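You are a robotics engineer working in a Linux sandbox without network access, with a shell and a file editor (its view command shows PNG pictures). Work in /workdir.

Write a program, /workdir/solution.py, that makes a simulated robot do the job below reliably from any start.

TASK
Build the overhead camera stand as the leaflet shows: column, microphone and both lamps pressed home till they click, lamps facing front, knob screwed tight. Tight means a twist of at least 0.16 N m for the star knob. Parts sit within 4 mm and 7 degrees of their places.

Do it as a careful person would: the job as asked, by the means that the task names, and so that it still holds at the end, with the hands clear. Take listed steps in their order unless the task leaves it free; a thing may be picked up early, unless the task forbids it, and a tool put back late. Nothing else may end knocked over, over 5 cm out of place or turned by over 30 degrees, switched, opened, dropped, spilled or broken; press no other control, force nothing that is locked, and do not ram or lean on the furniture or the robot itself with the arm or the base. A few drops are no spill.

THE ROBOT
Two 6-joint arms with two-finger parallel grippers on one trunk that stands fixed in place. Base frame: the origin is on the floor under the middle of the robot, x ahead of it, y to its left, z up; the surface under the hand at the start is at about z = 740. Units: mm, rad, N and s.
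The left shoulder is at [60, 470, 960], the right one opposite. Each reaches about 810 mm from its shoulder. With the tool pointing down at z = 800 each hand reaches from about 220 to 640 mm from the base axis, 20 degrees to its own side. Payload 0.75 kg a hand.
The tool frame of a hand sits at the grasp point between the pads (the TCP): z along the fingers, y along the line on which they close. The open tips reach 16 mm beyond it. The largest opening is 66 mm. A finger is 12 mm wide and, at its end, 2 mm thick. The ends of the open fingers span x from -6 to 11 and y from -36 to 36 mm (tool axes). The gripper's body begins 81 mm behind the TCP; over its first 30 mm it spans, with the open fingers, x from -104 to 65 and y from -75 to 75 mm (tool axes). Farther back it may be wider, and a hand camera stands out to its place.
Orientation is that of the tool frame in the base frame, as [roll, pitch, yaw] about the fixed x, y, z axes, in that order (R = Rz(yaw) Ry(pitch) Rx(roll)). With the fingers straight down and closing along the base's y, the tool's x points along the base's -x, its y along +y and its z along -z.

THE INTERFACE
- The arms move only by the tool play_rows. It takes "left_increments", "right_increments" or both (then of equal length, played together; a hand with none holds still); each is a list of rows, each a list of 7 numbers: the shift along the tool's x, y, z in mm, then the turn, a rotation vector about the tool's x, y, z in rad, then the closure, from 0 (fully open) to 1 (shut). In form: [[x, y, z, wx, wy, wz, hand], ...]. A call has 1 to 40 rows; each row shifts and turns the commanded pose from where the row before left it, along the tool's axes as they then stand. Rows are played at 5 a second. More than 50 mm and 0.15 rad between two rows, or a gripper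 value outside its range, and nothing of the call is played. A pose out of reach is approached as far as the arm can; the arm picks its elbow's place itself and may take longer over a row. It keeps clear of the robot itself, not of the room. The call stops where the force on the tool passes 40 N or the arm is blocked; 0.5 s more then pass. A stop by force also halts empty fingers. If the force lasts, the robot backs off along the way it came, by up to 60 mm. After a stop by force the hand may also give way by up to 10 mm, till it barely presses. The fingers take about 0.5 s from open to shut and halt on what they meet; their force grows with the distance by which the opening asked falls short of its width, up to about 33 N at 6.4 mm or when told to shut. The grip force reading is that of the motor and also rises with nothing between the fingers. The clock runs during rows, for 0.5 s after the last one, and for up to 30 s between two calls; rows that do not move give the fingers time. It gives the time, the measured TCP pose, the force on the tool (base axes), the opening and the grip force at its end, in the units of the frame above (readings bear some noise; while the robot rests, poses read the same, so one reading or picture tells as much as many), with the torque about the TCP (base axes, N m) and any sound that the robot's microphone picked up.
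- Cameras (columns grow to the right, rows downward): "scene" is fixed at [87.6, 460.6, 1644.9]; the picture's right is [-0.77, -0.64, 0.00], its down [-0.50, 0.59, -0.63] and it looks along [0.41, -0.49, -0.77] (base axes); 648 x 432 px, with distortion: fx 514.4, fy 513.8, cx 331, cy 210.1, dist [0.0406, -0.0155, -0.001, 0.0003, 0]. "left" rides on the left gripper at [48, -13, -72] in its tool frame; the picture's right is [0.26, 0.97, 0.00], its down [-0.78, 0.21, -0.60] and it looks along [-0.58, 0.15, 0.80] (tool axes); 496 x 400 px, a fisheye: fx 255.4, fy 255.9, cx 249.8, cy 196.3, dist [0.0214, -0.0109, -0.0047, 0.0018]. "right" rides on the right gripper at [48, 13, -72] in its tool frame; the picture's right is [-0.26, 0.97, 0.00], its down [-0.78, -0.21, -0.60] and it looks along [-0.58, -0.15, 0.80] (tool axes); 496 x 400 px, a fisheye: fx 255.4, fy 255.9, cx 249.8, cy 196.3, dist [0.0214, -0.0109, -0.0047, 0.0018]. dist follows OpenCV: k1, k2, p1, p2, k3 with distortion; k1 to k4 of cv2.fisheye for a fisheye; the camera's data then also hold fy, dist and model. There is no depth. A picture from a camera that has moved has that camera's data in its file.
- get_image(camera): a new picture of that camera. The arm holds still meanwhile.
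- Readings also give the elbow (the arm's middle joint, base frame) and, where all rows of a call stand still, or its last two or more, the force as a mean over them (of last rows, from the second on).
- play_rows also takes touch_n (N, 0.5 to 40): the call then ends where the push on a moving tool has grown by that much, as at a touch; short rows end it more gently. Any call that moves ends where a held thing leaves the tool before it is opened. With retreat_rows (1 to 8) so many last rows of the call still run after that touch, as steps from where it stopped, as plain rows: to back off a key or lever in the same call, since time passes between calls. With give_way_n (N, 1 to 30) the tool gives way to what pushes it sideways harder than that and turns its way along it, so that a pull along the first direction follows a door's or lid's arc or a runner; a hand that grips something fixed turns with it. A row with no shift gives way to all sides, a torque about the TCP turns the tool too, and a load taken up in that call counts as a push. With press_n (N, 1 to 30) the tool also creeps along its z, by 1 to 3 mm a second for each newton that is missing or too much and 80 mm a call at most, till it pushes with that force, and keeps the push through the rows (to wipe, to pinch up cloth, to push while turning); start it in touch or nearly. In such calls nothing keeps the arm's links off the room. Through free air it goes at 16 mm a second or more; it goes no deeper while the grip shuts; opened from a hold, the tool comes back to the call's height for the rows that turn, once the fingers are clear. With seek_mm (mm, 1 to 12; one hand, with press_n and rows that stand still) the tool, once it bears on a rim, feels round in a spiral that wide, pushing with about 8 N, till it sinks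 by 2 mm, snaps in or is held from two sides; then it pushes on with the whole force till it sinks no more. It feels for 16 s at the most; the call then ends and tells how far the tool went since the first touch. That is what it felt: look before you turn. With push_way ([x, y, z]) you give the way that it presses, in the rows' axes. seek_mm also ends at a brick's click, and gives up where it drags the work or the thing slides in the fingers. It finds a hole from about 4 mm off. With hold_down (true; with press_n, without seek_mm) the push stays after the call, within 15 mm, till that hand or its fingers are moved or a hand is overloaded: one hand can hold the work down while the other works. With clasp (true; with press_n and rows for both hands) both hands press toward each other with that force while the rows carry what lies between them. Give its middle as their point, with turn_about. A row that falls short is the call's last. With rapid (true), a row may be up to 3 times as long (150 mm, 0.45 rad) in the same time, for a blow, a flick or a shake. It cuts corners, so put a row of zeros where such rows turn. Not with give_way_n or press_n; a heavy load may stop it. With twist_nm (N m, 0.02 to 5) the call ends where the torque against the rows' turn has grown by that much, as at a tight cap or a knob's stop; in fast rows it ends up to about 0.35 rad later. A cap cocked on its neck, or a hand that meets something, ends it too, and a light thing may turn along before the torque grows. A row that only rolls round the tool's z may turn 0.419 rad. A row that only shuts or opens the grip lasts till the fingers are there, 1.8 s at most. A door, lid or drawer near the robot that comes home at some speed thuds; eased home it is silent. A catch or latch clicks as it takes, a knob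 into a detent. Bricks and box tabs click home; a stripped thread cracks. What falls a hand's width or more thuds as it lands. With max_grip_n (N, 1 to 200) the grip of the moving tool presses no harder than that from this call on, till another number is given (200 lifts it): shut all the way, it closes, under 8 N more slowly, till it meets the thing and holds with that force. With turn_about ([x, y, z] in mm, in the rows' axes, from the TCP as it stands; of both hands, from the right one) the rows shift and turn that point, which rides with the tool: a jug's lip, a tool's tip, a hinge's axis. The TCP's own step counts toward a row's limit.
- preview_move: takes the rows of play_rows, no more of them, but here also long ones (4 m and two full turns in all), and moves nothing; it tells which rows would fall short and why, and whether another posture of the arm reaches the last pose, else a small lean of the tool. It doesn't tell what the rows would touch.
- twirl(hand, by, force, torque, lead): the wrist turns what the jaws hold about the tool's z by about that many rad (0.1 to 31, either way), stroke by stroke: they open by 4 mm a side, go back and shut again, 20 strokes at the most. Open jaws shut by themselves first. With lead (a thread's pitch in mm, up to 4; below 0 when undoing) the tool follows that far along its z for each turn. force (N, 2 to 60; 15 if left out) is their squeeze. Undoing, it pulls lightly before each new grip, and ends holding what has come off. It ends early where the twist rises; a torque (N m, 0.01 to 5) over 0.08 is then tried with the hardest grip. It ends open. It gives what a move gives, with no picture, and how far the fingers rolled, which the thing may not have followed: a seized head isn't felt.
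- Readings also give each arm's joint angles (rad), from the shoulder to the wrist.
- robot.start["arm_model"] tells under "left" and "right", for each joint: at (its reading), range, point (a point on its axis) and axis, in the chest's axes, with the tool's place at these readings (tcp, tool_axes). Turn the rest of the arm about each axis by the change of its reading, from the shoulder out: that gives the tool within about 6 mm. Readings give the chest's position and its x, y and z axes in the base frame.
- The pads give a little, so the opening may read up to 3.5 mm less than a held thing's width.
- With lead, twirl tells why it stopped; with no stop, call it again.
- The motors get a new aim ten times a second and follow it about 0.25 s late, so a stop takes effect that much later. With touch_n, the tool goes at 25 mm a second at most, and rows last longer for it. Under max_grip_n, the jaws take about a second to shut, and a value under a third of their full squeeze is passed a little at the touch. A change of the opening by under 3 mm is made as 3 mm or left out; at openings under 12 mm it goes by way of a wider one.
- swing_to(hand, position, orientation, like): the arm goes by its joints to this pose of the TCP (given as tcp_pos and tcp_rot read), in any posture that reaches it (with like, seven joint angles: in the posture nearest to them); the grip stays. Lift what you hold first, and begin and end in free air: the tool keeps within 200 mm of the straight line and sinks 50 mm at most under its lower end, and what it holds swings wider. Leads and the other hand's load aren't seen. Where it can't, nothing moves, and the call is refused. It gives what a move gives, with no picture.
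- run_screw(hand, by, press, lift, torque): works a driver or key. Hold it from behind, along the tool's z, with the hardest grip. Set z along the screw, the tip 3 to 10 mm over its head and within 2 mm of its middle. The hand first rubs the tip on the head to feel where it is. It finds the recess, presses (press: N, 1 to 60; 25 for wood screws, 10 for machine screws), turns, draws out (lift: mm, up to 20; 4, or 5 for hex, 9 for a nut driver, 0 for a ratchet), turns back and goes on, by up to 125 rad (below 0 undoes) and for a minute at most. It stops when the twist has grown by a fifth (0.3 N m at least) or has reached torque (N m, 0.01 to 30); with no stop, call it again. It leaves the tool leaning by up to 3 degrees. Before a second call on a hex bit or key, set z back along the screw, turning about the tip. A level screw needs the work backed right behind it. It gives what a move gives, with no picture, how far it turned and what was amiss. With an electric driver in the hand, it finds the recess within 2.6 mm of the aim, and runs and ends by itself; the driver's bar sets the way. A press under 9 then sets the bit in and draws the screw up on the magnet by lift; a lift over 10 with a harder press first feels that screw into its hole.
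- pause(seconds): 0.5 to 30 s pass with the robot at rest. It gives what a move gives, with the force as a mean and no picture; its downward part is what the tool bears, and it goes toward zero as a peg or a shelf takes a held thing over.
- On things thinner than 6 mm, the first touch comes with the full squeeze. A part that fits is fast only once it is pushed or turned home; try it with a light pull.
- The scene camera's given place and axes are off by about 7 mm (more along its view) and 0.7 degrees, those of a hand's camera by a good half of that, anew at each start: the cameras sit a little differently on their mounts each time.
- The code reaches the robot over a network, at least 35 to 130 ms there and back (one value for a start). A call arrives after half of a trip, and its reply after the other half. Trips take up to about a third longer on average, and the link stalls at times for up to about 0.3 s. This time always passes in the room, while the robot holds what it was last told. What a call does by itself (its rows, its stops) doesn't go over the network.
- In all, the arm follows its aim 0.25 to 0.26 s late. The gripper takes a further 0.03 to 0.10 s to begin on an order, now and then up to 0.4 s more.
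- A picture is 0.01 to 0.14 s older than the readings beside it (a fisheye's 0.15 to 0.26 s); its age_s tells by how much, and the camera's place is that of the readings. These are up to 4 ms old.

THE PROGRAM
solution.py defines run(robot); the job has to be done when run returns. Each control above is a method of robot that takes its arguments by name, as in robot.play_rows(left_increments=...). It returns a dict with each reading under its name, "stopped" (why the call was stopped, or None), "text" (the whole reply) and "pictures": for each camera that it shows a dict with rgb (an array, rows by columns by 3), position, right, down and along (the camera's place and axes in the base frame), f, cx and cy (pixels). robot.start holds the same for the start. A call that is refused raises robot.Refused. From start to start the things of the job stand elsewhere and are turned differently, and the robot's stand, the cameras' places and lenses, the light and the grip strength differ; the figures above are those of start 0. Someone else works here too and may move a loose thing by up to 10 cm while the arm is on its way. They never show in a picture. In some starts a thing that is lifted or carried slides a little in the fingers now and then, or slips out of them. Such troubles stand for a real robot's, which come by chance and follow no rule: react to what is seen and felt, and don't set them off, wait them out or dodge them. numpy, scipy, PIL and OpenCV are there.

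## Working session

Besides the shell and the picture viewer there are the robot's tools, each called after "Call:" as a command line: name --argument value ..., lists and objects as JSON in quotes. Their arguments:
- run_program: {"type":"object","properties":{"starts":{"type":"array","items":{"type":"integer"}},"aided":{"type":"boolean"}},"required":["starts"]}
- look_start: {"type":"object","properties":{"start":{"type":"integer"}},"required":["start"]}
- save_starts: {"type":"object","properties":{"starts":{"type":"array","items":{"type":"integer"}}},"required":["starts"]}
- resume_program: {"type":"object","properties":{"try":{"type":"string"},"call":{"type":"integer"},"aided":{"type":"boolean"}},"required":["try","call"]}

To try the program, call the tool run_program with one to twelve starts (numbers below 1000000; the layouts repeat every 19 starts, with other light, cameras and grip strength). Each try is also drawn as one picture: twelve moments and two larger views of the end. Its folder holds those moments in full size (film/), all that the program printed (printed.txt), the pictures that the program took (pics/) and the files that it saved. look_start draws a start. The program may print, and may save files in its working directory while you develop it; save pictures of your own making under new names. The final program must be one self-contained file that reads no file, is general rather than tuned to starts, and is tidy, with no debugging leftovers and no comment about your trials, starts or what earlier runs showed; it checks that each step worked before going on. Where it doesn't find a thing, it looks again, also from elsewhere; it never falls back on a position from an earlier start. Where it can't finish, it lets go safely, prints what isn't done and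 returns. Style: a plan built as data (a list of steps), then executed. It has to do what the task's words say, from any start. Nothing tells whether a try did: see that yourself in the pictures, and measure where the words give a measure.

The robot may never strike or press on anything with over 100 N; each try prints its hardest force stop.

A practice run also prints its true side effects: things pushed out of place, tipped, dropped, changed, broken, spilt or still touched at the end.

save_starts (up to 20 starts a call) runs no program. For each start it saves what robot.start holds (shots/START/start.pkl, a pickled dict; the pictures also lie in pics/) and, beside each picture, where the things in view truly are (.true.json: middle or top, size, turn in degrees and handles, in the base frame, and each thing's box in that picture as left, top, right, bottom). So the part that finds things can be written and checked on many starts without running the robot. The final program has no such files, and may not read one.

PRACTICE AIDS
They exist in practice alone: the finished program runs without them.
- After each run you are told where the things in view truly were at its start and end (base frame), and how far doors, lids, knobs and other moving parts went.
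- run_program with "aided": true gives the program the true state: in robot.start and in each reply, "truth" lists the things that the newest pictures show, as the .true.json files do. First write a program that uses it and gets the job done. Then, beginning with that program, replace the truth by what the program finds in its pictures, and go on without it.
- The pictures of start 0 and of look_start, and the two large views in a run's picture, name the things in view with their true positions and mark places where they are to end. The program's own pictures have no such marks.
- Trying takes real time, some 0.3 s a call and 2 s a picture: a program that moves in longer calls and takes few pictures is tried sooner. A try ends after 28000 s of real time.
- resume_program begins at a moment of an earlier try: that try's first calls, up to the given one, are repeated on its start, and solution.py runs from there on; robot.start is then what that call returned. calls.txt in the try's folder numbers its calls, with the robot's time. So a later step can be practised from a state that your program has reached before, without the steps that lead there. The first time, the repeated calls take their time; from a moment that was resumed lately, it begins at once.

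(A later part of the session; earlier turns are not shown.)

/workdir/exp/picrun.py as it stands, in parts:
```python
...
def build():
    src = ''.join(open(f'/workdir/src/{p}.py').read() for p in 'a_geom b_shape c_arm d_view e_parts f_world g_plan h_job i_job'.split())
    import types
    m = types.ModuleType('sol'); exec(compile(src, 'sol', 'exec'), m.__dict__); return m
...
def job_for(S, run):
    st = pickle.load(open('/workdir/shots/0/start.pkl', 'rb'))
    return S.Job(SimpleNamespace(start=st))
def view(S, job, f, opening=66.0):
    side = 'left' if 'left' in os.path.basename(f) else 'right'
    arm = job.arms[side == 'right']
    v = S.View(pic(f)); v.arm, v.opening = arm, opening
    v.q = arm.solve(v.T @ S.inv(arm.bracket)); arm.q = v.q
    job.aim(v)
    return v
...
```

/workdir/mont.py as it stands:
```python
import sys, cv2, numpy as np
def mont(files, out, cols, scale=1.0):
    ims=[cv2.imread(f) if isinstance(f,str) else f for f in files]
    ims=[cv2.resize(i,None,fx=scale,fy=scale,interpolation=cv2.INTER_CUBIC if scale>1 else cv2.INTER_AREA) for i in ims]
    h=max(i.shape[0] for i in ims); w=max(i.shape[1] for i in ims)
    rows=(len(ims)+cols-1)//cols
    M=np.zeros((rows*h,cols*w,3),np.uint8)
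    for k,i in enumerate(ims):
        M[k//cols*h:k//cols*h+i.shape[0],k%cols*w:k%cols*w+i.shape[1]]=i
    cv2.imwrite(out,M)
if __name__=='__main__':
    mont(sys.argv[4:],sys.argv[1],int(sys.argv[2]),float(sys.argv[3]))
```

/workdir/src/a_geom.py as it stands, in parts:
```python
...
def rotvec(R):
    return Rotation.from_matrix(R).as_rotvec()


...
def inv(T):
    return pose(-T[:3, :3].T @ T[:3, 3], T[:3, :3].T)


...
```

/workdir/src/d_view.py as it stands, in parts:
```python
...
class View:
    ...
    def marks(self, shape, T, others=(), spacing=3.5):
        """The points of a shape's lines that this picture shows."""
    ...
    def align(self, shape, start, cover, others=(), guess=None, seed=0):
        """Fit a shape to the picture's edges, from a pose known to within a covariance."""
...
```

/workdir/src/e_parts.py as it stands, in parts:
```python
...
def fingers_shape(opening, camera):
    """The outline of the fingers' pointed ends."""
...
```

Call:
run_program --starts '[127,128,129,130,131,132,133,134,135,136,137,138]'

```text
start 127: the program ran to its end; ended at 1008 s after 539 calls; force stops 1, the hardest at 48 N; side effects: none; picture: runs/042_start127/film.png
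truly, at the start (base frame, mm): camera stand base middle [467.0, 69.0, 766.0], turned -83.0 degrees; battery pack middle [453.0, -338.0, 777.0], turned -122.0 degrees; short spacer middle [525.0, 289.0, 769.0], turned -98.0 degrees; lamp bar middle [455.0, 369.0, 779.0], turned -98.0 degrees; long spacer middle [535.0, 358.0, 778.0], turned -98.0 degrees; camera boom middle [421.0, -90.0, 781.0], turned -90.0 degrees; counterweight middle [350.0, -327.0, 752.0], turned -150.0 degrees; small camera middle [340.0, -230.0, 766.0], turned -90.0 degrees; square column middle [544.0, 427.0, 824.0], turned -98.0 degrees; little lamp middle [382.0, 424.0, 776.0], turned -98.0 degrees; little lamp middle [370.0, 335.0, 776.0], turned -98.0 degrees; star knob middle [410.0, -170.0, 771.0], turned -90.0 degrees; microphone middle [438.0, -214.0, 768.0], turned -4.0 degrees; column parts board middle [450.0, 369.0, 753.0], turned -98.0 degrees; boom parts board middle [415.0, -170.0, 753.0], turned -90.0 degrees
truly, at the end (base frame, mm): camera stand base middle [292.0, 60.0, 766.0], turned -91.0 degrees; battery pack middle [247.0, 13.0, 795.0], turned -91.0 degrees; short spacer middle [313.0, 60.0, 803.0], turned 179.0 degrees; lamp bar middle [312.0, 60.0, 827.0], turned -91.0 degrees; long spacer middle [313.0, 60.0, 860.0], turned 179.0 degrees; camera boom middle [283.0, 60.0, 895.0], turned -91.0 degrees; counterweight middle [372.0, 58.0, 904.0], turned 176.0 degrees; small camera middle [200.0, 61.0, 893.0], turned -91.0 degrees; little lamp middle [313.0, 138.0, 844.0], turned -90.0 degrees; little lamp middle [311.0, -18.0, 844.0], turned -89.0 degrees; star knob middle [312.0, 60.0, 920.0], turned -86.0 degrees; microphone middle [257.0, 61.0, 914.0], turned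 148.0 degrees; column parts board middle [450.0, 369.0, 753.0], turned -98.0 degrees; blue drape middle [615.0, 663.0, 758.0], its own corners [[581.0, 676.0, 741.0], [516.0, 603.0, 759.0], [674.0, 651.0, 741.0], [635.0, 747.0, 741.0]], 28% lying open; boom parts board middle [415.0, -170.0, 753.0], turned -90.0 degrees
Trouble: the right lamp has not clicked
Trouble: the counterweight slipped out
All is done.

start 128: the program ran to its end; ended at 1038 s after 529 calls; force stops 0; side effects: none; picture: runs/042_start128/film.png
truly, at the start (base frame, mm): camera stand base middle [550.0, -35.0, 766.0], turned -95.0 degrees; battery pack middle [615.0, -437.0, 777.0], turned -51.0 degrees; short spacer middle [642.0, 189.0, 769.0], turned -92.0 degrees; lamp bar middle [563.0, 261.0, 779.0], turned -92.0 degrees; long spacer middle [643.0, 259.0, 778.0], turned -92.0 degrees; camera boom middle [521.0, -190.0, 781.0], turned -90.0 degrees; counterweight middle [603.0, -282.0, 770.0], turned -104.0 degrees; small camera middle [440.0, -330.0, 766.0], turned -90.0 degrees; square column middle [645.0, 329.0, 824.0], turned -92.0 degrees; little lamp middle [485.0, 308.0, 776.0], turned -92.0 degrees; little lamp middle [482.0, 218.0, 776.0], turned -92.0 degrees; star knob middle [510.0, -270.0, 771.0], turned -90.0 degrees; microphone middle [524.0, -333.0, 768.0], turned 178.0 degrees; boom parts board middle [515.0, -270.0, 753.0], turned -90.0 degrees; column parts board middle [558.0, 261.0, 753.0], turned -92.0 degrees; leaflet middle [767.0, -304.0, 873.0], turned -90.0 degrees
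truly, at the end (base frame, mm): camera stand base middle [390.0, 36.0, 766.0], turned -87.0 degrees; battery pack middle [347.0, -14.0, 795.0], turned 92.0 degrees; lamp bar middle [410.0, 37.0, 827.0], turned -87.0 degrees; long spacer middle [410.0, 37.0, 860.0], turned -178.0 degrees; camera boom middle [381.0, 36.0, 895.0], turned -88.0 degrees; counterweight middle [469.0, 39.0, 904.0], turned -75.0 degrees; small camera middle [298.0, 32.0, 893.0], turned -88.0 degrees; little lamp middle [406.0, 115.0, 844.0], turned -87.0 degrees; little lamp middle [414.0, -41.0, 844.0], turned -89.0 degrees; star knob middle [409.0, 37.0, 920.0], turned -72.0 degrees; microphone middle [354.0, 35.0, 914.0], turned -63.0 degrees; boom parts board middle [515.0, -270.0, 753.0], turned -90.0 degrees; column parts board middle [558.0, 262.0, 753.0], turned -91.0 degrees
Trouble: the boom slipped out
All is done.

start 129: the program ran to its end; ended at 1119 s after 527 calls; force stops 0; side effects: none; picture: runs/042_start129/film.png
truly, at the start (base frame, mm): camera stand base middle [528.0, -15.0, 766.0], turned -97.0 degrees; battery pack middle [550.0, -340.0, 781.0], turned -90.0 degrees; short spacer middle [586.0, 185.0, 769.0], turned -86.0 degrees; lamp bar middle [501.0, 250.0, 779.0], turned -86.0 degrees; long spacer middle [581.0, 255.0, 778.0], turned -86.0 degrees; camera boom middle [471.0, -190.0, 781.0], turned -90.0 degrees; counterweight middle [445.0, -439.0, 752.0], turned -15.0 degrees; small camera middle [390.0, -330.0, 766.0], turned -90.0 degrees; square column middle [577.0, 325.0, 824.0], turned -86.0 degrees; little lamp middle [419.0, 290.0, 776.0], turned -86.0 degrees; little lamp middle [424.0, 200.0, 776.0], turned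 -86.0 degrees; star knob middle [460.0, -270.0, 771.0], turned -90.0 degrees; microphone middle [470.0, -345.0, 781.0], turned -90.0 degrees; column parts board middle [496.0, 250.0, 753.0], turned -86.0 degrees; boom parts board middle [465.0, -270.0, 753.0], turned -90.0 degrees
truly, at the end (base frame, mm): camera stand base middle [346.0, -37.0, 766.0], turned -91.0 degrees; battery pack middle [300.0, -84.0, 795.0], turned -92.0 degrees; short spacer middle [365.0, -37.0, 803.0], turned 179.0 degrees; lamp bar middle [366.0, -37.0, 827.0], turned -92.0 degrees; long spacer middle [366.0, -38.0, 860.0], turned 178.0 degrees; camera boom middle [337.0, -37.0, 895.0], turned -92.0 degrees; counterweight middle [426.0, -40.0, 904.0], turned 11.0 degrees; small camera middle [254.0, -33.0, 893.0], turned -92.0 degrees; square column middle [366.0, -37.0, 838.0], turned 178.0 degrees; little lamp middle [368.0, 41.0, 844.0], turned -91.0 degrees; little lamp middle [363.0, -115.0, 844.0], turned -92.0 degrees; star knob middle [366.0, -37.0, 920.0], turned -70.0 degrees; microphone middle [311.0, -36.0, 914.0], turned -40.0 degrees; boom parts board middle [464.0, -270.0, 753.0], turned -90.0 degrees; column parts board middle [496.0, 250.0, 753.0], turned -86.0 degrees; blue drape middle [665.0, 563.0, 758.0], its own corners [[631.0, 576.0, 741.0], [566.0, 503.0, 759.0], [724.0, 551.0, 741.0], [685.0, 647.0, 741.0]], 28% lying open
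All is done.

start 130: the program ran to its end; ended at 1520 s after 663 calls; force stops 0; side effects: none; picture: runs/042_start130/film.png
truly, at the start (base frame, mm): camera stand base middle [493.0, -111.0, 766.0], turned -97.0 degrees; battery pack middle [307.0, -413.0, 777.0], turned -40.0 degrees; short spacer middle [576.0, 102.0, 769.0], turned -91.0 degrees; lamp bar middle [497.0, 173.0, 779.0], turned -91.0 degrees; long spacer middle [577.0, 172.0, 778.0], turned -91.0 degrees; camera boom middle [471.0, -290.0, 781.0], turned -90.0 degrees; counterweight middle [518.0, -377.0, 770.0], turned -122.0 degrees; small camera middle [390.0, -430.0, 766.0], turned -90.0 degrees; square column middle [578.0, 242.0, 824.0], turned -91.0 degrees; little lamp middle [418.0, 219.0, 776.0], turned -91.0 degrees; little lamp middle [417.0, 129.0, 776.0], turned -91.0 degrees; star knob middle [460.0, -370.0, 771.0], turned -90.0 degrees; microphone middle [462.0, -436.0, 768.0], turned 149.0 degrees; boom parts board middle [465.0, -370.0, 753.0], turned -90.0 degrees; column parts board middle [492.0, 173.0, 753.0], turned -91.0 degrees; leaflet middle [760.0, -332.0, 873.0], turned -93.0 degrees
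truly, at the end (base frame, mm): camera stand base middle [352.0, -72.0, 766.0], turned -89.0 degrees; battery pack middle [308.0, -120.0, 795.0], turned 91.0 degrees; short spacer middle [372.0, -71.0, 803.0], turned -179.0 degrees; lamp bar middle [372.0, -71.0, 827.0], turned -89.0 degrees; long spacer middle [372.0, -72.0, 860.0], turned -179.0 degrees; camera boom middle [343.0, -72.0, 895.0], turned -89.0 degrees; counterweight middle [431.0, -71.0, 904.0], turned -93.0 degrees; small camera middle [261.0, -72.0, 892.0], turned -89.0 degrees; square column middle [372.0, -71.0, 838.0], turned -179.0 degrees; little lamp middle [370.0, 7.0, 844.0], turned -89.0 degrees; little lamp middle [373.0, -149.0, 844.0], turned -87.0 degrees; star knob middle [372.0, -71.0, 920.0], turned -24.0 degrees; microphone middle [317.0, -72.0, 914.0], turned 168.0 degrees; boom parts board middle [464.0, -370.0, 753.0], turned -90.0 degrees; blue drape middle [665.0, 463.0, 758.0], its own corners [[631.0, 476.0, 741.0], [566.0, 403.0, 759.0], [724.0, 451.0, 741.0], [685.0, 547.0, 741.0]], 28% lying open
Trouble: the left arm was stopped
Trouble: the microphone is not to be found
All is done.

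start 131: the program ran to its end; ended at 1320 s after 624 calls; force stops 0; side effects: none; picture: runs/042_start131/film.png
truly, at the start (base frame, mm): camera stand base middle [449.0, 20.0, 766.0], turned -81.0 degrees; battery pack middle [500.0, -290.0, 781.0], turned -90.0 degrees; short spacer middle [517.0, 247.0, 769.0], turned -85.0 degrees; lamp bar middle [431.0, 310.0, 779.0], turned -85.0 degrees; long spacer middle [511.0, 317.0, 778.0], turned -85.0 degrees; camera boom middle [421.0, -140.0, 781.0], turned -90.0 degrees; counterweight middle [500.0, -220.0, 770.0], turned -90.0 degrees; small camera middle [340.0, -280.0, 766.0], turned -90.0 degrees; square column middle [504.0, 387.0, 824.0], turned -85.0 degrees; little lamp middle [347.0, 347.0, 776.0], turned -85.0 degrees; little lamp middle [356.0, 258.0, 776.0], turned -85.0 degrees; star knob middle [429.0, -230.0, 771.0], turned 171.0 degrees; microphone middle [401.0, -285.0, 768.0], turned -27.0 degrees; boom parts board middle [415.0, -220.0, 753.0], turned -90.0 degrees; column parts board middle [426.0, 309.0, 753.0], turned -85.0 degrees; leaflet middle [737.0, -194.0, 873.0], turned -73.0 degrees
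truly, at the end (base frame, mm): camera stand base middle [320.0, 19.0, 766.0], turned -82.0 degrees; battery pack middle [283.0, -34.0, 795.0], turned -82.0 degrees; lamp bar middle [340.0, 22.0, 827.0], turned -83.0 degrees; long spacer middle [340.0, 22.0, 860.0], turned -173.0 degrees; camera boom middle [311.0, 18.0, 895.0], turned -83.0 degrees; counterweight middle [399.0, 29.0, 904.0], turned -76.0 degrees; small camera middle [229.0, 8.0, 893.0], turned -83.0 degrees; little lamp middle [331.0, 100.0, 844.0], turned -83.0 degrees; little lamp middle [349.0, -55.0, 844.0], turned -84.0 degrees; star knob middle [340.0, 22.0, 920.0], turned -164.0 degrees; microphone middle [285.0, 15.0, 915.0], turned -106.0 degrees; column parts board middle [426.0, 309.0, 753.0], turned -85.0 degrees; boom parts board middle [415.0, -220.0, 753.0], turned -90.0 degrees; blue drape middle [615.0, 613.0, 758.0], its own corners [[581.0, 626.0, 741.0], [516.0, 553.0, 759.0], [674.0, 601.0, 741.0], [635.0, 697.0, 741.0]], 28% lying open
Trouble: the microphone is not to be found
All is done.

start 132: the program ran to its end; ended at 964 s after 491 calls; force stops 0; side effects: none; picture: runs/042_start132/film.png
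truly, at the start (base frame, mm): camera stand base middle [524.0, 15.0, 766.0], turned -94.0 degrees; battery pack middle [394.0, -402.0, 751.0], turned -178.0 degrees; short spacer middle [625.0, 398.0, 751.0], turned 123.0 degrees; lamp bar middle [470.0, 280.0, 779.0], turned -90.0 degrees; long spacer middle [550.0, 280.0, 778.0], turned -90.0 degrees; camera boom middle [471.0, -140.0, 781.0], turned -90.0 degrees; counterweight middle [521.0, -308.0, 770.0], turned 122.0 degrees; small camera middle [390.0, -280.0, 766.0], turned -90.0 degrees; square column middle [550.0, 350.0, 824.0], turned -90.0 degrees; little lamp middle [390.0, 325.0, 776.0], turned -90.0 degrees; little lamp middle [390.0, 235.0, 776.0], turned -90.0 degrees; star knob middle [460.0, -220.0, 771.0], turned -90.0 degrees; microphone middle [470.0, -295.0, 781.0], turned -90.0 degrees; boom parts board middle [465.0, -220.0, 753.0], turned -90.0 degrees; column parts board middle [465.0, 280.0, 753.0], turned -90.0 degrees; leaflet middle [742.0, -184.0, 873.0], turned -92.0 degrees
truly, at the end (base frame, mm): camera stand base middle [329.0, 29.0, 766.0], turned -91.0 degrees; battery pack middle [284.0, -18.0, 795.0], turned 90.0 degrees; short spacer middle [350.0, 30.0, 803.0], turned -1.0 degrees; lamp bar middle [349.0, 29.0, 827.0], turned -91.0 degrees; long spacer middle [350.0, 29.0, 860.0], turned 179.0 degrees; camera boom middle [320.0, 29.0, 895.0], turned -90.0 degrees; counterweight middle [409.0, 28.0, 904.0], turned 143.0 degrees; small camera middle [238.0, 30.0, 893.0], turned -91.0 degrees; little lamp middle [350.0, 107.0, 844.0], turned -91.0 degrees; little lamp middle [348.0, -49.0, 844.0], turned -90.0 degrees; star knob middle [349.0, 29.0, 920.0], turned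 -69.0 degrees; microphone middle [294.0, 29.0, 914.0], turned -45.0 degrees; column parts board middle [465.0, 280.0, 753.0], turned -90.0 degrees; boom parts board middle [465.0, -220.0, 753.0], turned -90.0 degrees
All is done.

start 133: the program ran to its end; ended at 1052 s after 506 calls; force stops 0; side effects: none; picture: runs/042_start133/film.png
truly, at the start (base frame, mm): camera stand base middle [531.0, -23.0, 766.0], turned -69.0 degrees; battery pack middle [289.0, -289.0, 777.0], turned 160.0 degrees; short spacer middle [587.0, 181.0, 769.0], turned -86.0 degrees; lamp bar middle [502.0, 245.0, 779.0], turned -86.0 degrees; long spacer middle [582.0, 250.0, 778.0], turned -86.0 degrees; camera boom middle [471.0, -190.0, 781.0], turned -90.0 degrees; counterweight middle [569.0, -343.0, 770.0], turned 90.0 degrees; small camera middle [390.0, -330.0, 766.0], turned -90.0 degrees; square column middle [577.0, 320.0, 824.0], turned -86.0 degrees; little lamp middle [419.0, 284.0, 776.0], turned -86.0 degrees; little lamp middle [426.0, 194.0, 776.0], turned -86.0 degrees; star knob middle [460.0, -270.0, 771.0], turned -90.0 degrees; microphone middle [470.0, -345.0, 781.0], turned -90.0 degrees; boom parts board middle [465.0, -270.0, 753.0], turned -90.0 degrees; column parts board middle [497.0, 244.0, 753.0], turned -86.0 degrees; leaflet middle [721.0, -365.0, 873.0], turned -91.0 degrees
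truly, at the end (base frame, mm): camera stand base middle [336.0, -36.0, 766.0], turned -90.0 degrees; battery pack middle [292.0, -83.0, 795.0], turned -90.0 degrees; short spacer middle [356.0, -36.0, 803.0], turned 179.0 degrees; lamp bar middle [356.0, -36.0, 827.0], turned -90.0 degrees; long spacer middle [357.0, -36.0, 860.0], turned 179.0 degrees; camera boom middle [327.0, -36.0, 895.0], turned -91.0 degrees; counterweight middle [416.0, -37.0, 905.0], turned 111.0 degrees; small camera middle [245.0, -35.0, 892.0], turned -91.0 degrees; square column middle [356.0, -36.0, 838.0], turned 179.0 degrees; little lamp middle [357.0, 42.0, 844.0], turned -90.0 degrees; little lamp middle [356.0, -114.0, 844.0], turned -90.0 degrees; star knob middle [356.0, -36.0, 920.0], turned -54.0 degrees; microphone middle [301.0, -36.0, 914.0], turned -47.0 degrees; boom parts board middle [465.0, -270.0, 753.0], turned -90.0 degrees; column parts board middle [497.0, 244.0, 753.0], turned -86.0 degrees; blue drape middle [665.0, 563.0, 758.0], its own corners [[631.0, 576.0, 741.0], [566.0, 503.0, 759.0], [724.0, 551.0, 741.0], [685.0, 647.0, 741.0]], 28% lying open
All is done.

start 134: the program ran to its end; ended at 967 s after 496 calls; force stops 0; side effects: none; picture: runs/042_start134/film.png
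truly, at the start (base frame, mm): camera stand base middle [544.0, -27.0, 766.0], turned -80.0 degrees; battery pack middle [610.0, -341.0, 781.0], turned -91.0 degrees; short spacer middle [639.0, 212.0, 769.0], turned -84.0 degrees; lamp bar middle [552.0, 274.0, 779.0], turned -84.0 degrees; long spacer middle [632.0, 282.0, 778.0], turned -84.0 degrees; camera boom middle [534.0, -190.0, 781.0], turned -91.0 degrees; counterweight middle [359.0, -348.0, 752.0], turned -3.0 degrees; small camera middle [450.0, -328.0, 766.0], turned -91.0 degrees; square column middle [625.0, 351.0, 824.0], turned -84.0 degrees; little lamp middle [468.0, 310.0, 776.0], turned -84.0 degrees; little lamp middle [477.0, 221.0, 776.0], turned -84.0 degrees; star knob middle [521.0, -269.0, 771.0], turned -91.0 degrees; microphone middle [530.0, -344.0, 781.0], turned -91.0 degrees; boom parts board middle [526.0, -269.0, 753.0], turned -91.0 degrees; leaflet middle [800.0, -300.0, 873.0], turned -96.0 degrees
truly, at the end (base frame, mm): camera stand base middle [401.0, -50.0, 766.0], turned -91.0 degrees; battery pack middle [355.0, -96.0, 795.0], turned -91.0 degrees; short spacer middle [421.0, -50.0, 803.0], turned 179.0 degrees; lamp bar middle [421.0, -50.0, 827.0], turned -91.0 degrees; long spacer middle [421.0, -50.0, 860.0], turned 179.0 degrees; camera boom middle [392.0, -49.0, 895.0], turned -91.0 degrees; counterweight middle [480.0, -51.0, 904.0], turned 77.0 degrees; small camera middle [309.0, -48.0, 892.0], turned -91.0 degrees; square column middle [421.0, -50.0, 838.0], turned 179.0 degrees; little lamp middle [422.0, 28.0, 844.0], turned -90.0 degrees; little lamp middle [420.0, -128.0, 844.0], turned -91.0 degrees; star knob middle [421.0, -50.0, 920.0],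 turned -70.0 degrees; microphone middle [365.0, -49.0, 914.0], turned -55.0 degrees; boom parts board middle [526.0, -269.0, 753.0], turned -91.0 degrees; column parts board middle [547.0, 273.0, 753.0], turned -84.0 degrees
All is done.

start 135: the program ran to its end; ended at 1005 s after 478 calls; force stops 0; side effects: none; picture: runs/042_start135/film.png
truly, at the start (base frame, mm): camera stand base middle [441.0, -59.0, 766.0], turned -91.0 degrees; battery pack middle [380.0, -487.0, 777.0], turned 172.0 degrees; short spacer middle [549.0, 130.0, 769.0], turned -80.0 degrees; lamp bar middle [458.0, 185.0, 779.0], turned -80.0 degrees; long spacer middle [537.0, 199.0, 778.0], turned -80.0 degrees; camera boom middle [421.0, -240.0, 781.0], turned -90.0 degrees; counterweight middle [520.0, -481.0, 752.0], turned -69.0 degrees; small camera middle [340.0, -380.0, 766.0], turned -90.0 degrees; square column middle [525.0, 268.0, 824.0], turned -80.0 degrees; little lamp middle [371.0, 216.0, 776.0], turned -80.0 degrees; little lamp middle [387.0, 127.0, 776.0], turned -80.0 degrees; star knob middle [410.0, -320.0, 771.0], turned -90.0 degrees; microphone middle [420.0, -395.0, 781.0], turned -90.0 degrees; column parts board middle [453.0, 184.0, 753.0], turned -80.0 degrees; boom parts board middle [415.0, -320.0, 753.0], turned -90.0 degrees; leaflet middle [735.0, -357.0, 873.0], turned -78.0 degrees
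truly, at the end (base frame, mm): camera stand base middle [365.0, -67.0, 766.0], turned -92.0 degrees; battery pack middle [318.0, -114.0, 795.0], turned -92.0 degrees; short spacer middle [385.0, -67.0, 803.0], turned -92.0 degrees; lamp bar middle [385.0, -67.0, 827.0], turned -92.0 degrees; long spacer middle [385.0, -68.0, 860.0], turned -92.0 degrees; camera boom middle [356.0, -67.0, 895.0], turned -91.0 degrees; counterweight middle [444.0, -69.0, 905.0], turned -84.0 degrees; small camera middle [272.0, -65.0, 891.0], turned -91.0 degrees; square column middle [385.0, -67.0, 838.0], turned 178.0 degrees; little lamp middle [387.0, 11.0, 844.0], turned -91.0 degrees; little lamp middle [383.0, -145.0, 844.0], turned -92.0 degrees; star knob middle [385.0, -67.0, 920.0], turned -41.0 degrees; microphone middle [329.0, -66.0, 914.0], turned -48.0 degrees; boom parts board middle [414.0, -320.0, 753.0], turned -90.0 degrees; column parts board middle [453.0, 184.0, 753.0], turned -80.0 degrees
All is done.

start 136: the program ran to its end; ended at 890 s after 459 calls; force stops 0; side effects: none; picture: runs/042_start136/film.png
truly, at the start (base frame, mm): camera stand base middle [503.0, 17.0, 766.0], turned -90.0 degrees; battery pack middle [528.0, -388.0, 777.0], turned 151.0 degrees; short spacer middle [550.0, 210.0, 769.0], turned -90.0 degrees; lamp bar middle [470.0, 280.0, 779.0], turned -90.0 degrees; long spacer middle [623.0, 417.0, 760.0], turned -61.0 degrees; camera boom middle [471.0, -140.0, 781.0], turned -90.0 degrees; counterweight middle [528.0, -293.0, 770.0], turned -63.0 degrees; small camera middle [390.0, -280.0, 766.0], turned -90.0 degrees; square column middle [550.0, 350.0, 824.0], turned -90.0 degrees; little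 lamp middle [390.0, 325.0, 776.0], turned -90.0 degrees; little lamp middle [390.0, 235.0, 776.0], turned -90.0 degrees; star knob middle [460.0, -220.0, 771.0], turned -90.0 degrees; microphone middle [470.0, -295.0, 781.0], turned -90.0 degrees; boom parts board middle [465.0, -220.0, 753.0], turned -90.0 degrees; column parts board middle [465.0, 280.0, 753.0], turned -90.0 degrees
truly, at the end (base frame, mm): camera stand base middle [346.0, 30.0, 766.0], turned -90.0 degrees; battery pack middle [301.0, -19.0, 795.0], turned -90.0 degrees; lamp bar middle [366.0, 30.0, 827.0], turned -91.0 degrees; long spacer middle [367.0, 29.0, 860.0], turned 179.0 degrees; camera boom middle [337.0, 30.0, 895.0], turned -91.0 degrees; counterweight middle [426.0, 29.0, 904.0], turned -37.0 degrees; small camera middle [255.0, 31.0, 893.0], turned -91.0 degrees; little lamp middle [367.0, 108.0, 844.0], turned -90.0 degrees; little lamp middle [365.0, -48.0, 844.0], turned -90.0 degrees; star knob middle [366.0, 30.0, 920.0], turned -54.0 degrees; microphone middle [311.0, 30.0, 914.0], turned -48.0 degrees; column parts board middle [465.0, 280.0, 753.0], turned -90.0 degrees; boom parts board middle [465.0, -220.0, 753.0], turned -90.0 degrees; blue drape middle [665.0, 613.0, 758.0], its own corners [[631.0, 626.0, 741.0], [566.0, 553.0, 759.0], [724.0, 601.0, 741.0], [685.0, 697.0, 741.0]], 28% lying open
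All is done.

start 137: the program ran to its end; ended at 5503 s after 1719 calls; force stops 18, the hardest at 50 N; side effects: none; picture: runs/042_start137/film.png
truly, at the start (base frame, mm): camera stand base middle [510.0, -80.0, 766.0], turned -83.0 degrees; battery pack middle [550.0, -390.0, 781.0], turned -90.0 degrees; short spacer middle [568.0, 126.0, 769.0], turned -83.0 degrees; lamp bar middle [481.0, 186.0, 779.0], turned -83.0 degrees; long spacer middle [560.0, 196.0, 778.0], turned -83.0 degrees; camera boom middle [471.0, -240.0, 781.0], turned -90.0 degrees; counterweight middle [514.0, -463.0, 760.0], turned 107.0 degrees; small camera middle [390.0, -380.0, 766.0], turned -90.0 degrees; square column middle [552.0, 265.0, 824.0], turned -83.0 degrees; little lamp middle [396.0, 222.0, 776.0], turned -83.0 degrees; little lamp middle [406.0, 132.0, 776.0], turned -83.0 degrees; star knob middle [460.0, -320.0, 771.0], turned -90.0 degrees; microphone middle [450.0, -364.0, 768.0], turned 173.0 degrees; boom parts board middle [465.0, -320.0, 753.0], turned -90.0 degrees; column parts board middle [476.0, 186.0, 753.0], turned -83.0 degrees
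truly, at the end (base frame, mm): camera stand base middle [369.0, -79.0, 766.0], turned -75.0 degrees; battery pack middle [338.0, -138.0, 795.0], turned -76.0 degrees; short spacer middle [389.0, -75.0, 803.0], turned -75.0 degrees; lamp bar middle [389.0, -74.0, 827.0], turned -75.0 degrees; long spacer middle [303.0, 338.0, 755.0], turned 4.0 degrees; camera boom middle [472.0, -242.0, 781.0], turned -86.0 degrees; counterweight middle [514.0, -463.0, 760.0], turned 107.0 degrees; small camera middle [394.0, -382.0, 766.0], turned -89.0 degrees; square column middle [389.0, -74.0, 838.0], turned -165.0 degrees; little lamp middle [368.0, 1.0, 843.0], turned -75.0 degrees; little lamp middle [392.0, -178.0, 765.0], turned 105.0 degrees; star knob middle [463.0, -321.0, 771.0], turned -88.0 degrees; microphone middle [453.0, -369.0, 768.0], turned -113.0 degrees; boom parts board middle [468.0, -321.0, 753.0], turned -88.0 degrees; blue drape middle [665.0, 513.0, 758.0], its own corners [[631.0, 526.0, 741.0], [566.0, 453.0, 759.0], [724.0, 501.0, 741.0], [685.0, 597.0, 741.0]], 28% lying open; column parts board middle [483.0, 184.0, 753.0], turned -84.0 degrees
Trouble: the microphone is not to be found
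Trouble: the base could not be taken
Trouble: the base could not be taken
Trouble: the battery could not be taken
Trouble: the right arm was stopped
Trouble: the right lamp is not down in its seat
Trouble: the right lamp is not to be found
Trouble: the right lamp could not be taken
Trouble: the right lamp cannot be gripped
Trouble: the right lamp could not be fitted
Not done: fit the right lamp, press the right lamp, fit the long spacer, fit the boom, fit the knob, tighten the knob, fit the counterweight, fit the microphone, press the microphone, fit the camera

start 138: the program ran to its end; ended at 957 s after 468 calls; force stops 0; side effects: none; picture: runs/042_start138/film.png
truly, at the start (base frame, mm): camera stand base middle [479.0, -48.0, 766.0], turned -92.0 degrees; battery pack middle [513.0, -431.0, 777.0], turned 66.0 degrees; short spacer middle [548.0, 164.0, 769.0], turned -91.0 degrees; lamp bar middle [469.0, 235.0, 779.0], turned -91.0 degrees; long spacer middle [549.0, 234.0, 778.0], turned -91.0 degrees; camera boom middle [421.0, -190.0, 781.0], turned -90.0 degrees; counterweight middle [507.0, -317.0, 770.0], turned -178.0 degrees; small camera middle [340.0, -330.0, 766.0], turned -90.0 degrees; square column middle [550.0, 304.0, 824.0], turned -91.0 degrees; little lamp middle [389.0, 281.0, 776.0], turned -91.0 degrees; little lamp middle [388.0, 191.0, 776.0], turned -91.0 degrees; star knob middle [410.0, -270.0, 771.0], turned -90.0 degrees; microphone middle [435.0, -331.0, 768.0], turned -73.0 degrees; boom parts board middle [415.0, -270.0, 753.0], turned -90.0 degrees; column parts board middle [464.0, 235.0, 753.0], turned -91.0 degrees
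truly, at the end (base frame, mm): camera stand base middle [345.0, -40.0, 766.0], turned -91.0 degrees; battery pack middle [299.0, -88.0, 795.0], turned 89.0 degrees; short spacer middle [365.0, -40.0, 803.0], turned 179.0 degrees; lamp bar middle [365.0, -40.0, 827.0], turned -91.0 degrees; long spacer middle [365.0, -41.0, 860.0], turned 179.0 degrees; camera boom middle [336.0, -40.0, 895.0], turned -90.0 degrees; counterweight middle [424.0, -41.0, 904.0], turned -159.0 degrees; small camera middle [253.0, -40.0, 893.0], turned -90.0 degrees; square column middle [365.0, -40.0, 838.0], turned 179.0 degrees; little lamp middle [366.0, 38.0, 844.0], turned -90.0 degrees; little lamp middle [364.0, -118.0, 844.0], turned -89.0 degrees; star knob middle [365.0, -40.0, 920.0], turned -69.0 degrees; microphone middle [310.0, -40.0, 914.0], turned -157.0 degrees; boom parts board middle [415.0, -270.0, 753.0], turned -90.0 degrees; blue drape middle [615.0, 563.0, 758.0], its own corners [[581.0, 576.0, 741.0], [516.0, 503.0, 759.0], [674.0, 551.0, 741.0], [635.0, 647.0, 741.0]], 28% lying open; column parts board middle [464.0, 235.0, 753.0], turned -91.0 degrees
All is done.
```

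```bash
cd /workdir; cmp solution.py vers/final_040.py && echo same; for s in 137 130 131; do ls runs/042_start$s; ls runs/042_start$s/pics | wc -l; done; ls runs/042_start137/pics | head -30; head -40 runs/042_start137/calls.txt; ls exp
```

```text
same
calls.txt
film
film.png
pics
printed.txt
solution.py
1142
calls.txt
film
film.png
pics
printed.txt
solution.py
422
calls.txt
film
film.png
pics
printed.txt
solution.py
370
000_left.json
000_left.png
000_right.json
000_right.png
000_scene.json
000_scene.png
006_right.json
006_right.png
009_right.json
009_right.png
011_right.json
011_right.png
014_right.json
014_right.png
016_right.json
016_right.png
019_right.json
019_right.png
021_right.json
021_right.png
024_right.json
024_right.png
028_left.json
028_left.png
029_left.json
029_left.png
032_left.json
032_left.png
034_left.json
034_left.png
1 0.8 s swing_to
2 6.1 s play_rows
3 6.9 s swing_to
4 9.3 s play_rows
5 9.4 s get_image
6 12.4 s play_rows
7 12.4 s get_image
8 15.4 s play_rows
9 15.5 s get_image
10 18.5 s play_rows
11 18.6 s get_image
12 22.6 s play_rows
13 22.7 s get_image
14 26.5 s play_rows
15 26.6 s get_image
16 30.1 s play_rows
17 30.2 s get_image
18 34.3 s play_rows
19 34.4 s get_image
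20 40.3 s play_rows
21 44.2 s play_rows
22 44.3 s get_image
23 44.4 s get_image
24 47.8 s play_rows
25 47.9 s get_image
26 51.4 s play_rows
27 51.5 s get_image
28 55.5 s play_rows
29 55.6 s get_image
30 73.9 s play_rows
31 77.5 s play_rows
32 77.6 s get_image
33 84.8 s play_rows
34 84.9 s get_image
35 90.8 s play_rows
36 90.9 s get_image
37 99.1 s play_rows
38 99.2 s get_image
39 106.6 s play_rows
40 106.7 s get_image
ba.pkl
ba.py
base.py
bench_find.py
bench_lamp.py
cal.py
cam0.py
cams.pkl
col.pkl
crop.py
cw.py
d1.py
dbg2.py
dbg3.py
dump.py
edge.py
endcheck.py
errs.py
expo.py
f1.py
f2.py
f3.py
fake.py
fake_lamp.py
fakedev.py
finds.py
fing0.py
fing1.py
flips.py
fr.py
fr2.py
fr3.py
grab.py
held_eval.py
held_make.py
held_one.py
kin.py
kin0.py
knobfit.py
knobfit2.py
knobs.py
lib.py
mdl.py
mkdrops.py
mkstate.py
moved.py
offs.py
picrun.py
pops.py
q1.py
q2.py
refit.py
replay.py
rf1.py
rf2.py
seats.py
show.py
sides.py
smoke.py
smoke2.py
st.py
stiff.py
sub.py
summ.py
t1.py
t10.py
t11.py
t111.py
t111b.py
t111c.py
t111d.py
t113.py
t12.py
t13.py
t14.py
t15.py
t16.py
t17.py
t18.py
t19.py
t2.py
t20.py
t21.py
t3.py
t4.py
t5.py
t6.py
t7.py
t8.py
t9.py
t_14.py
t_2.py
t_boom.py
t_z.py
top.py
tr.py
tr2.py
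tw.py
unused.py
vstat.py
```

View /workdir/runs/042_start137/film.png

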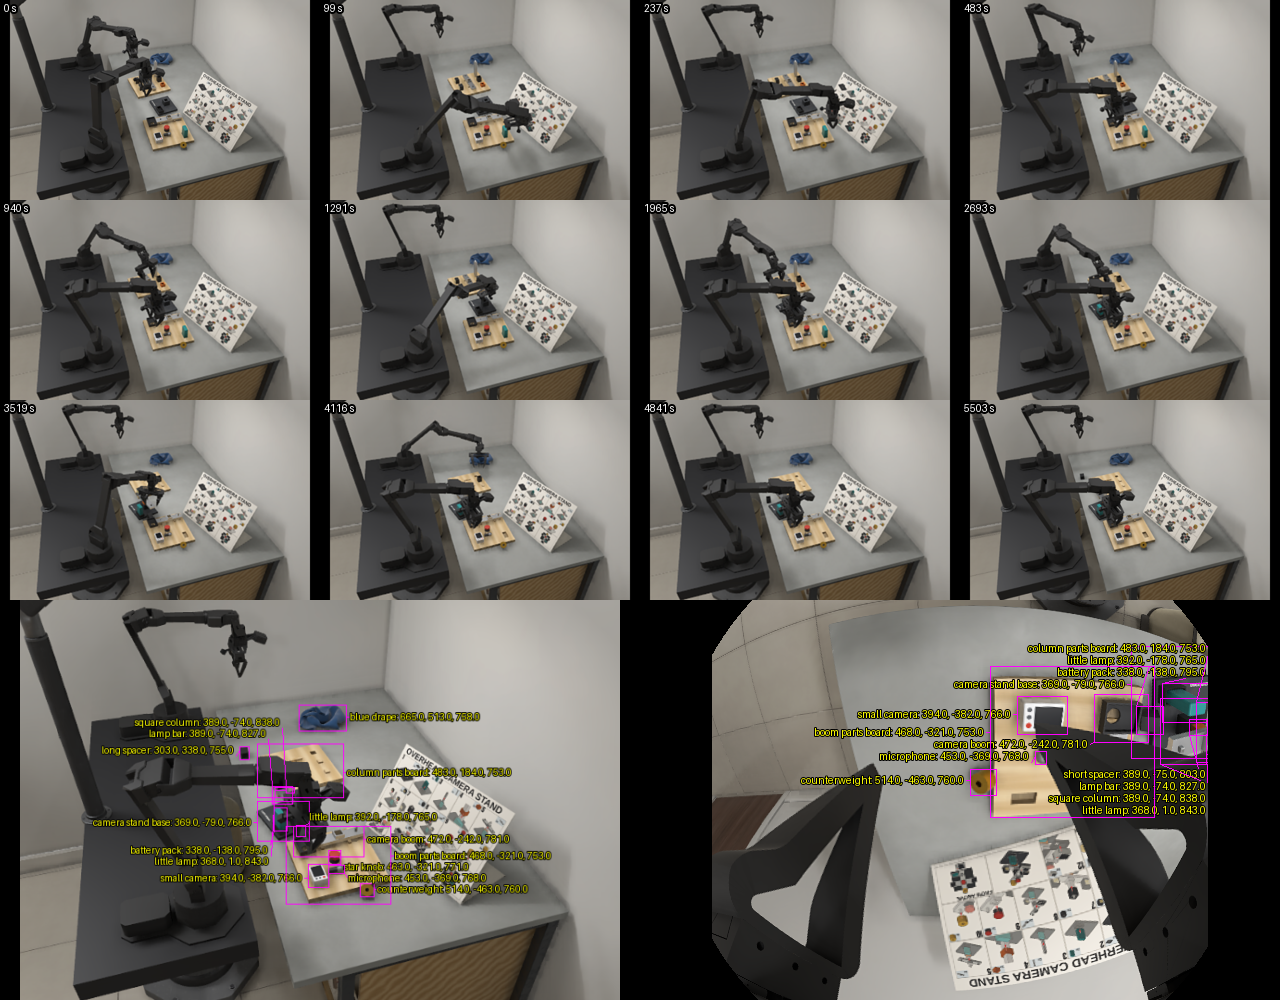

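```bash
cd /workdir; cat exp/picrun.py; cd runs/042_start137/pics; python3 /workdir/mont.py /workdir/tmp/o.png 4 0.62 006_right.png 009_right.png 011_right.png 014_right.png 016_right.png 019_right.png 021_right.png 024_right.png 028_left.png 029_left.png 032_left.png 034_left.png; ls | grep png | sed -n 14,40p | tr '\n' ' '; cat 006_right.json
```

```text
"""Helpers to work on the pictures of an unaided try (no log)."""
import json, glob, pickle, sys, os, numpy as np, cv2
from types import SimpleNamespace
def build():
    src = ''.join(open(f'/workdir/src/{p}.py').read() for p in 'a_geom b_shape c_arm d_view e_parts f_world g_plan h_job i_job'.split())
    import types
    m = types.ModuleType('sol'); exec(compile(src, 'sol', 'exec'), m.__dict__); return m
def pic(f):
    d = json.load(open(f[:-4] + '.json')); d['rgb'] = cv2.imread(f)[..., ::-1].copy(); return d
def job_for(S, run):
    st = pickle.load(open('/workdir/shots/0/start.pkl', 'rb'))
    return S.Job(SimpleNamespace(start=st))
def view(S, job, f, opening=66.0):
    side = 'left' if 'left' in os.path.basename(f) else 'right'
    arm = job.arms[side == 'right']
    v = S.View(pic(f)); v.arm, v.opening = arm, opening
    v.q = arm.solve(v.T @ S.inv(arm.bracket)); arm.q = v.q
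    job.aim(v)
    return v
def snap(S, job, f):
    v = view(S, job, f); S.mask_fingers(v); v.arm.cast = v.sort_colours(v.arm.cast); job.doubt(v.arm, np.full(6, 0.0012)); return v
032_left.png 034_left.png 037_left.png 041_right.png 044_right.png 047_right.png 050_right.png 053_right.png 056_right.png 058_right.png 061_right.png 064_right.png 066_right.png 069_right.png 071_right.png 074_right.png 076_right.png 080_right.png 082_right.png 085_right.png 087_right.png 090_right.png 092_right.png 095_right.png 097_right.png 1002_right.png 1005_right.png {"position": [349.0, -232.8, 1073.9], "right": [0.2517, 0.9678, 0.0014], "down": [0.7744, -0.2022, 0.5996], "along": [0.5806, -0.1498, -0.8004], "f": 255.4, "cx": 249.8, "cy": 196.3, "fy": 255.9, "dist": [0.0214, -0.0109, -0.0047, 0.0018], "model": "fisheye", "age_s": 0.199}
```

View /workdir/tmp/o.png

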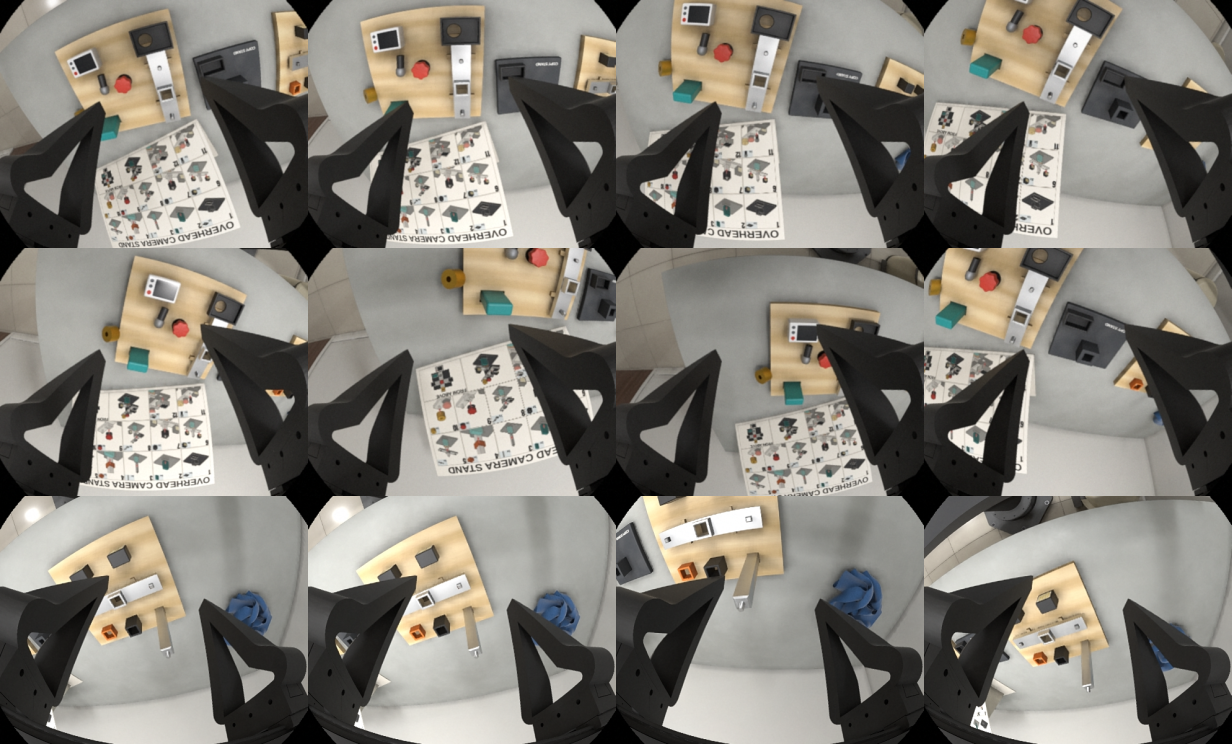

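```bash
cd /workdir/exp; cat > g1.py <<'E'
from picrun import *
np.set_printoptions(precision=1,suppress=True,linewidth=200)
S=build(); ims=[]
for f in ['006_right','009_right','011_right','028_left']:
    job=job_for(S,None); v=view(S,job,f'/workdir/runs/042_start137/pics/{f}.png'); arm=v.arm
    shape,cover=S.fingers_shape(66.0,arm.mount),job.cover(v,arm)
    fits=[v.align(shape,arm.T,cover,seed=s) for s in range(5)]
    for fit in fits: print(f,round(fit.edges,2),round(fit.surprise,1),(S.inv(arm.T)@fit.T)[:3,3],np.degrees(S.rotvec((S.inv(arm.T)@fit.T)[:3,:3])))
    fit=max(fits,key=lambda f:f.edges)
    im=cv2.resize((255*(v.rgb[...,::-1]/255.)**.6).astype(np.uint8),None,fx=1.3,fy=1.3)
    for T,c in ((arm.T,(0,200,0)),(fit.T,(0,0,255))):
        for u in v.marks(shape,T).uv: cv2.circle(im,tuple(np.rint(u*1.3).astype(int)),1,c,-1)
    ims.append(im)
cv2.imwrite('/workdir/tmp/o.png',np.vstack([np.hstack(ims[:2]),np.hstack(ims[2:])]))
E
python3 g1.py
```

```text
006_right 0.85 1.0 [ 1.5 -1.4 -0.2] [ 0.2  0.2 -0.1]
006_right 0.86 1.0 [ 1.5 -1.4 -0.2] [ 0.2  0.2 -0.1]
006_right 0.85 1.0 [ 1.5 -1.4 -0.2] [ 0.2  0.3 -0.1]
006_right 0.85 1.0 [ 1.5 -1.4 -0.2] [ 0.2  0.3 -0.1]
006_right 0.86 1.0 [ 1.5 -1.4 -0.2] [ 0.2  0.3 -0.1]
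009_right 0.89 1.2 [ 1.5 -1.5 -0.1] [ 0.2  0.3 -0.2]
009_right 0.89 1.2 [ 1.5 -1.5 -0.1] [ 0.2  0.3 -0.2]
009_right 0.89 1.3 [ 1.5 -1.5 -0.2] [ 0.2  0.3 -0.1]
009_right 0.89 1.2 [ 1.5 -1.5 -0.1] [ 0.2  0.3 -0.2]
009_right 0.89 1.2 [ 1.5 -1.5 -0.1] [ 0.2  0.3 -0.1]
011_right 0.87 1.2 [ 1.4 -1.5  0. ] [ 0.2  0.3 -0.1]
011_right 0.88 1.2 [ 1.4 -1.5  0. ] [ 0.2  0.3 -0.1]
011_right 0.88 1.2 [ 1.4 -1.5  0. ] [ 0.2  0.3 -0.1]
011_right 0.88 1.2 [ 1.4 -1.5  0. ] [ 0.2  0.3 -0.1]
011_right 0.87 1.1 [ 1.4 -1.5  0. ] [ 0.2  0.3 -0.1]
028_left 0.96 1.6 [-1.6  1.9  4.8] [ 0.1 -0.3 -0.1]
028_left 0.96 1.6 [-1.6  1.9  4.8] [ 0.1 -0.3 -0.1]
028_left 0.96 1.6 [-1.6  1.9  4.8] [ 0.1 -0.3 -0.1]
028_left 0.96 1.6 [-1.6  1.9  4.8] [ 0.1 -0.3 -0.1]
028_left 0.96 1.6 [-1.6  1.9  4.8] [ 0.1 -0.3 -0.1]
```

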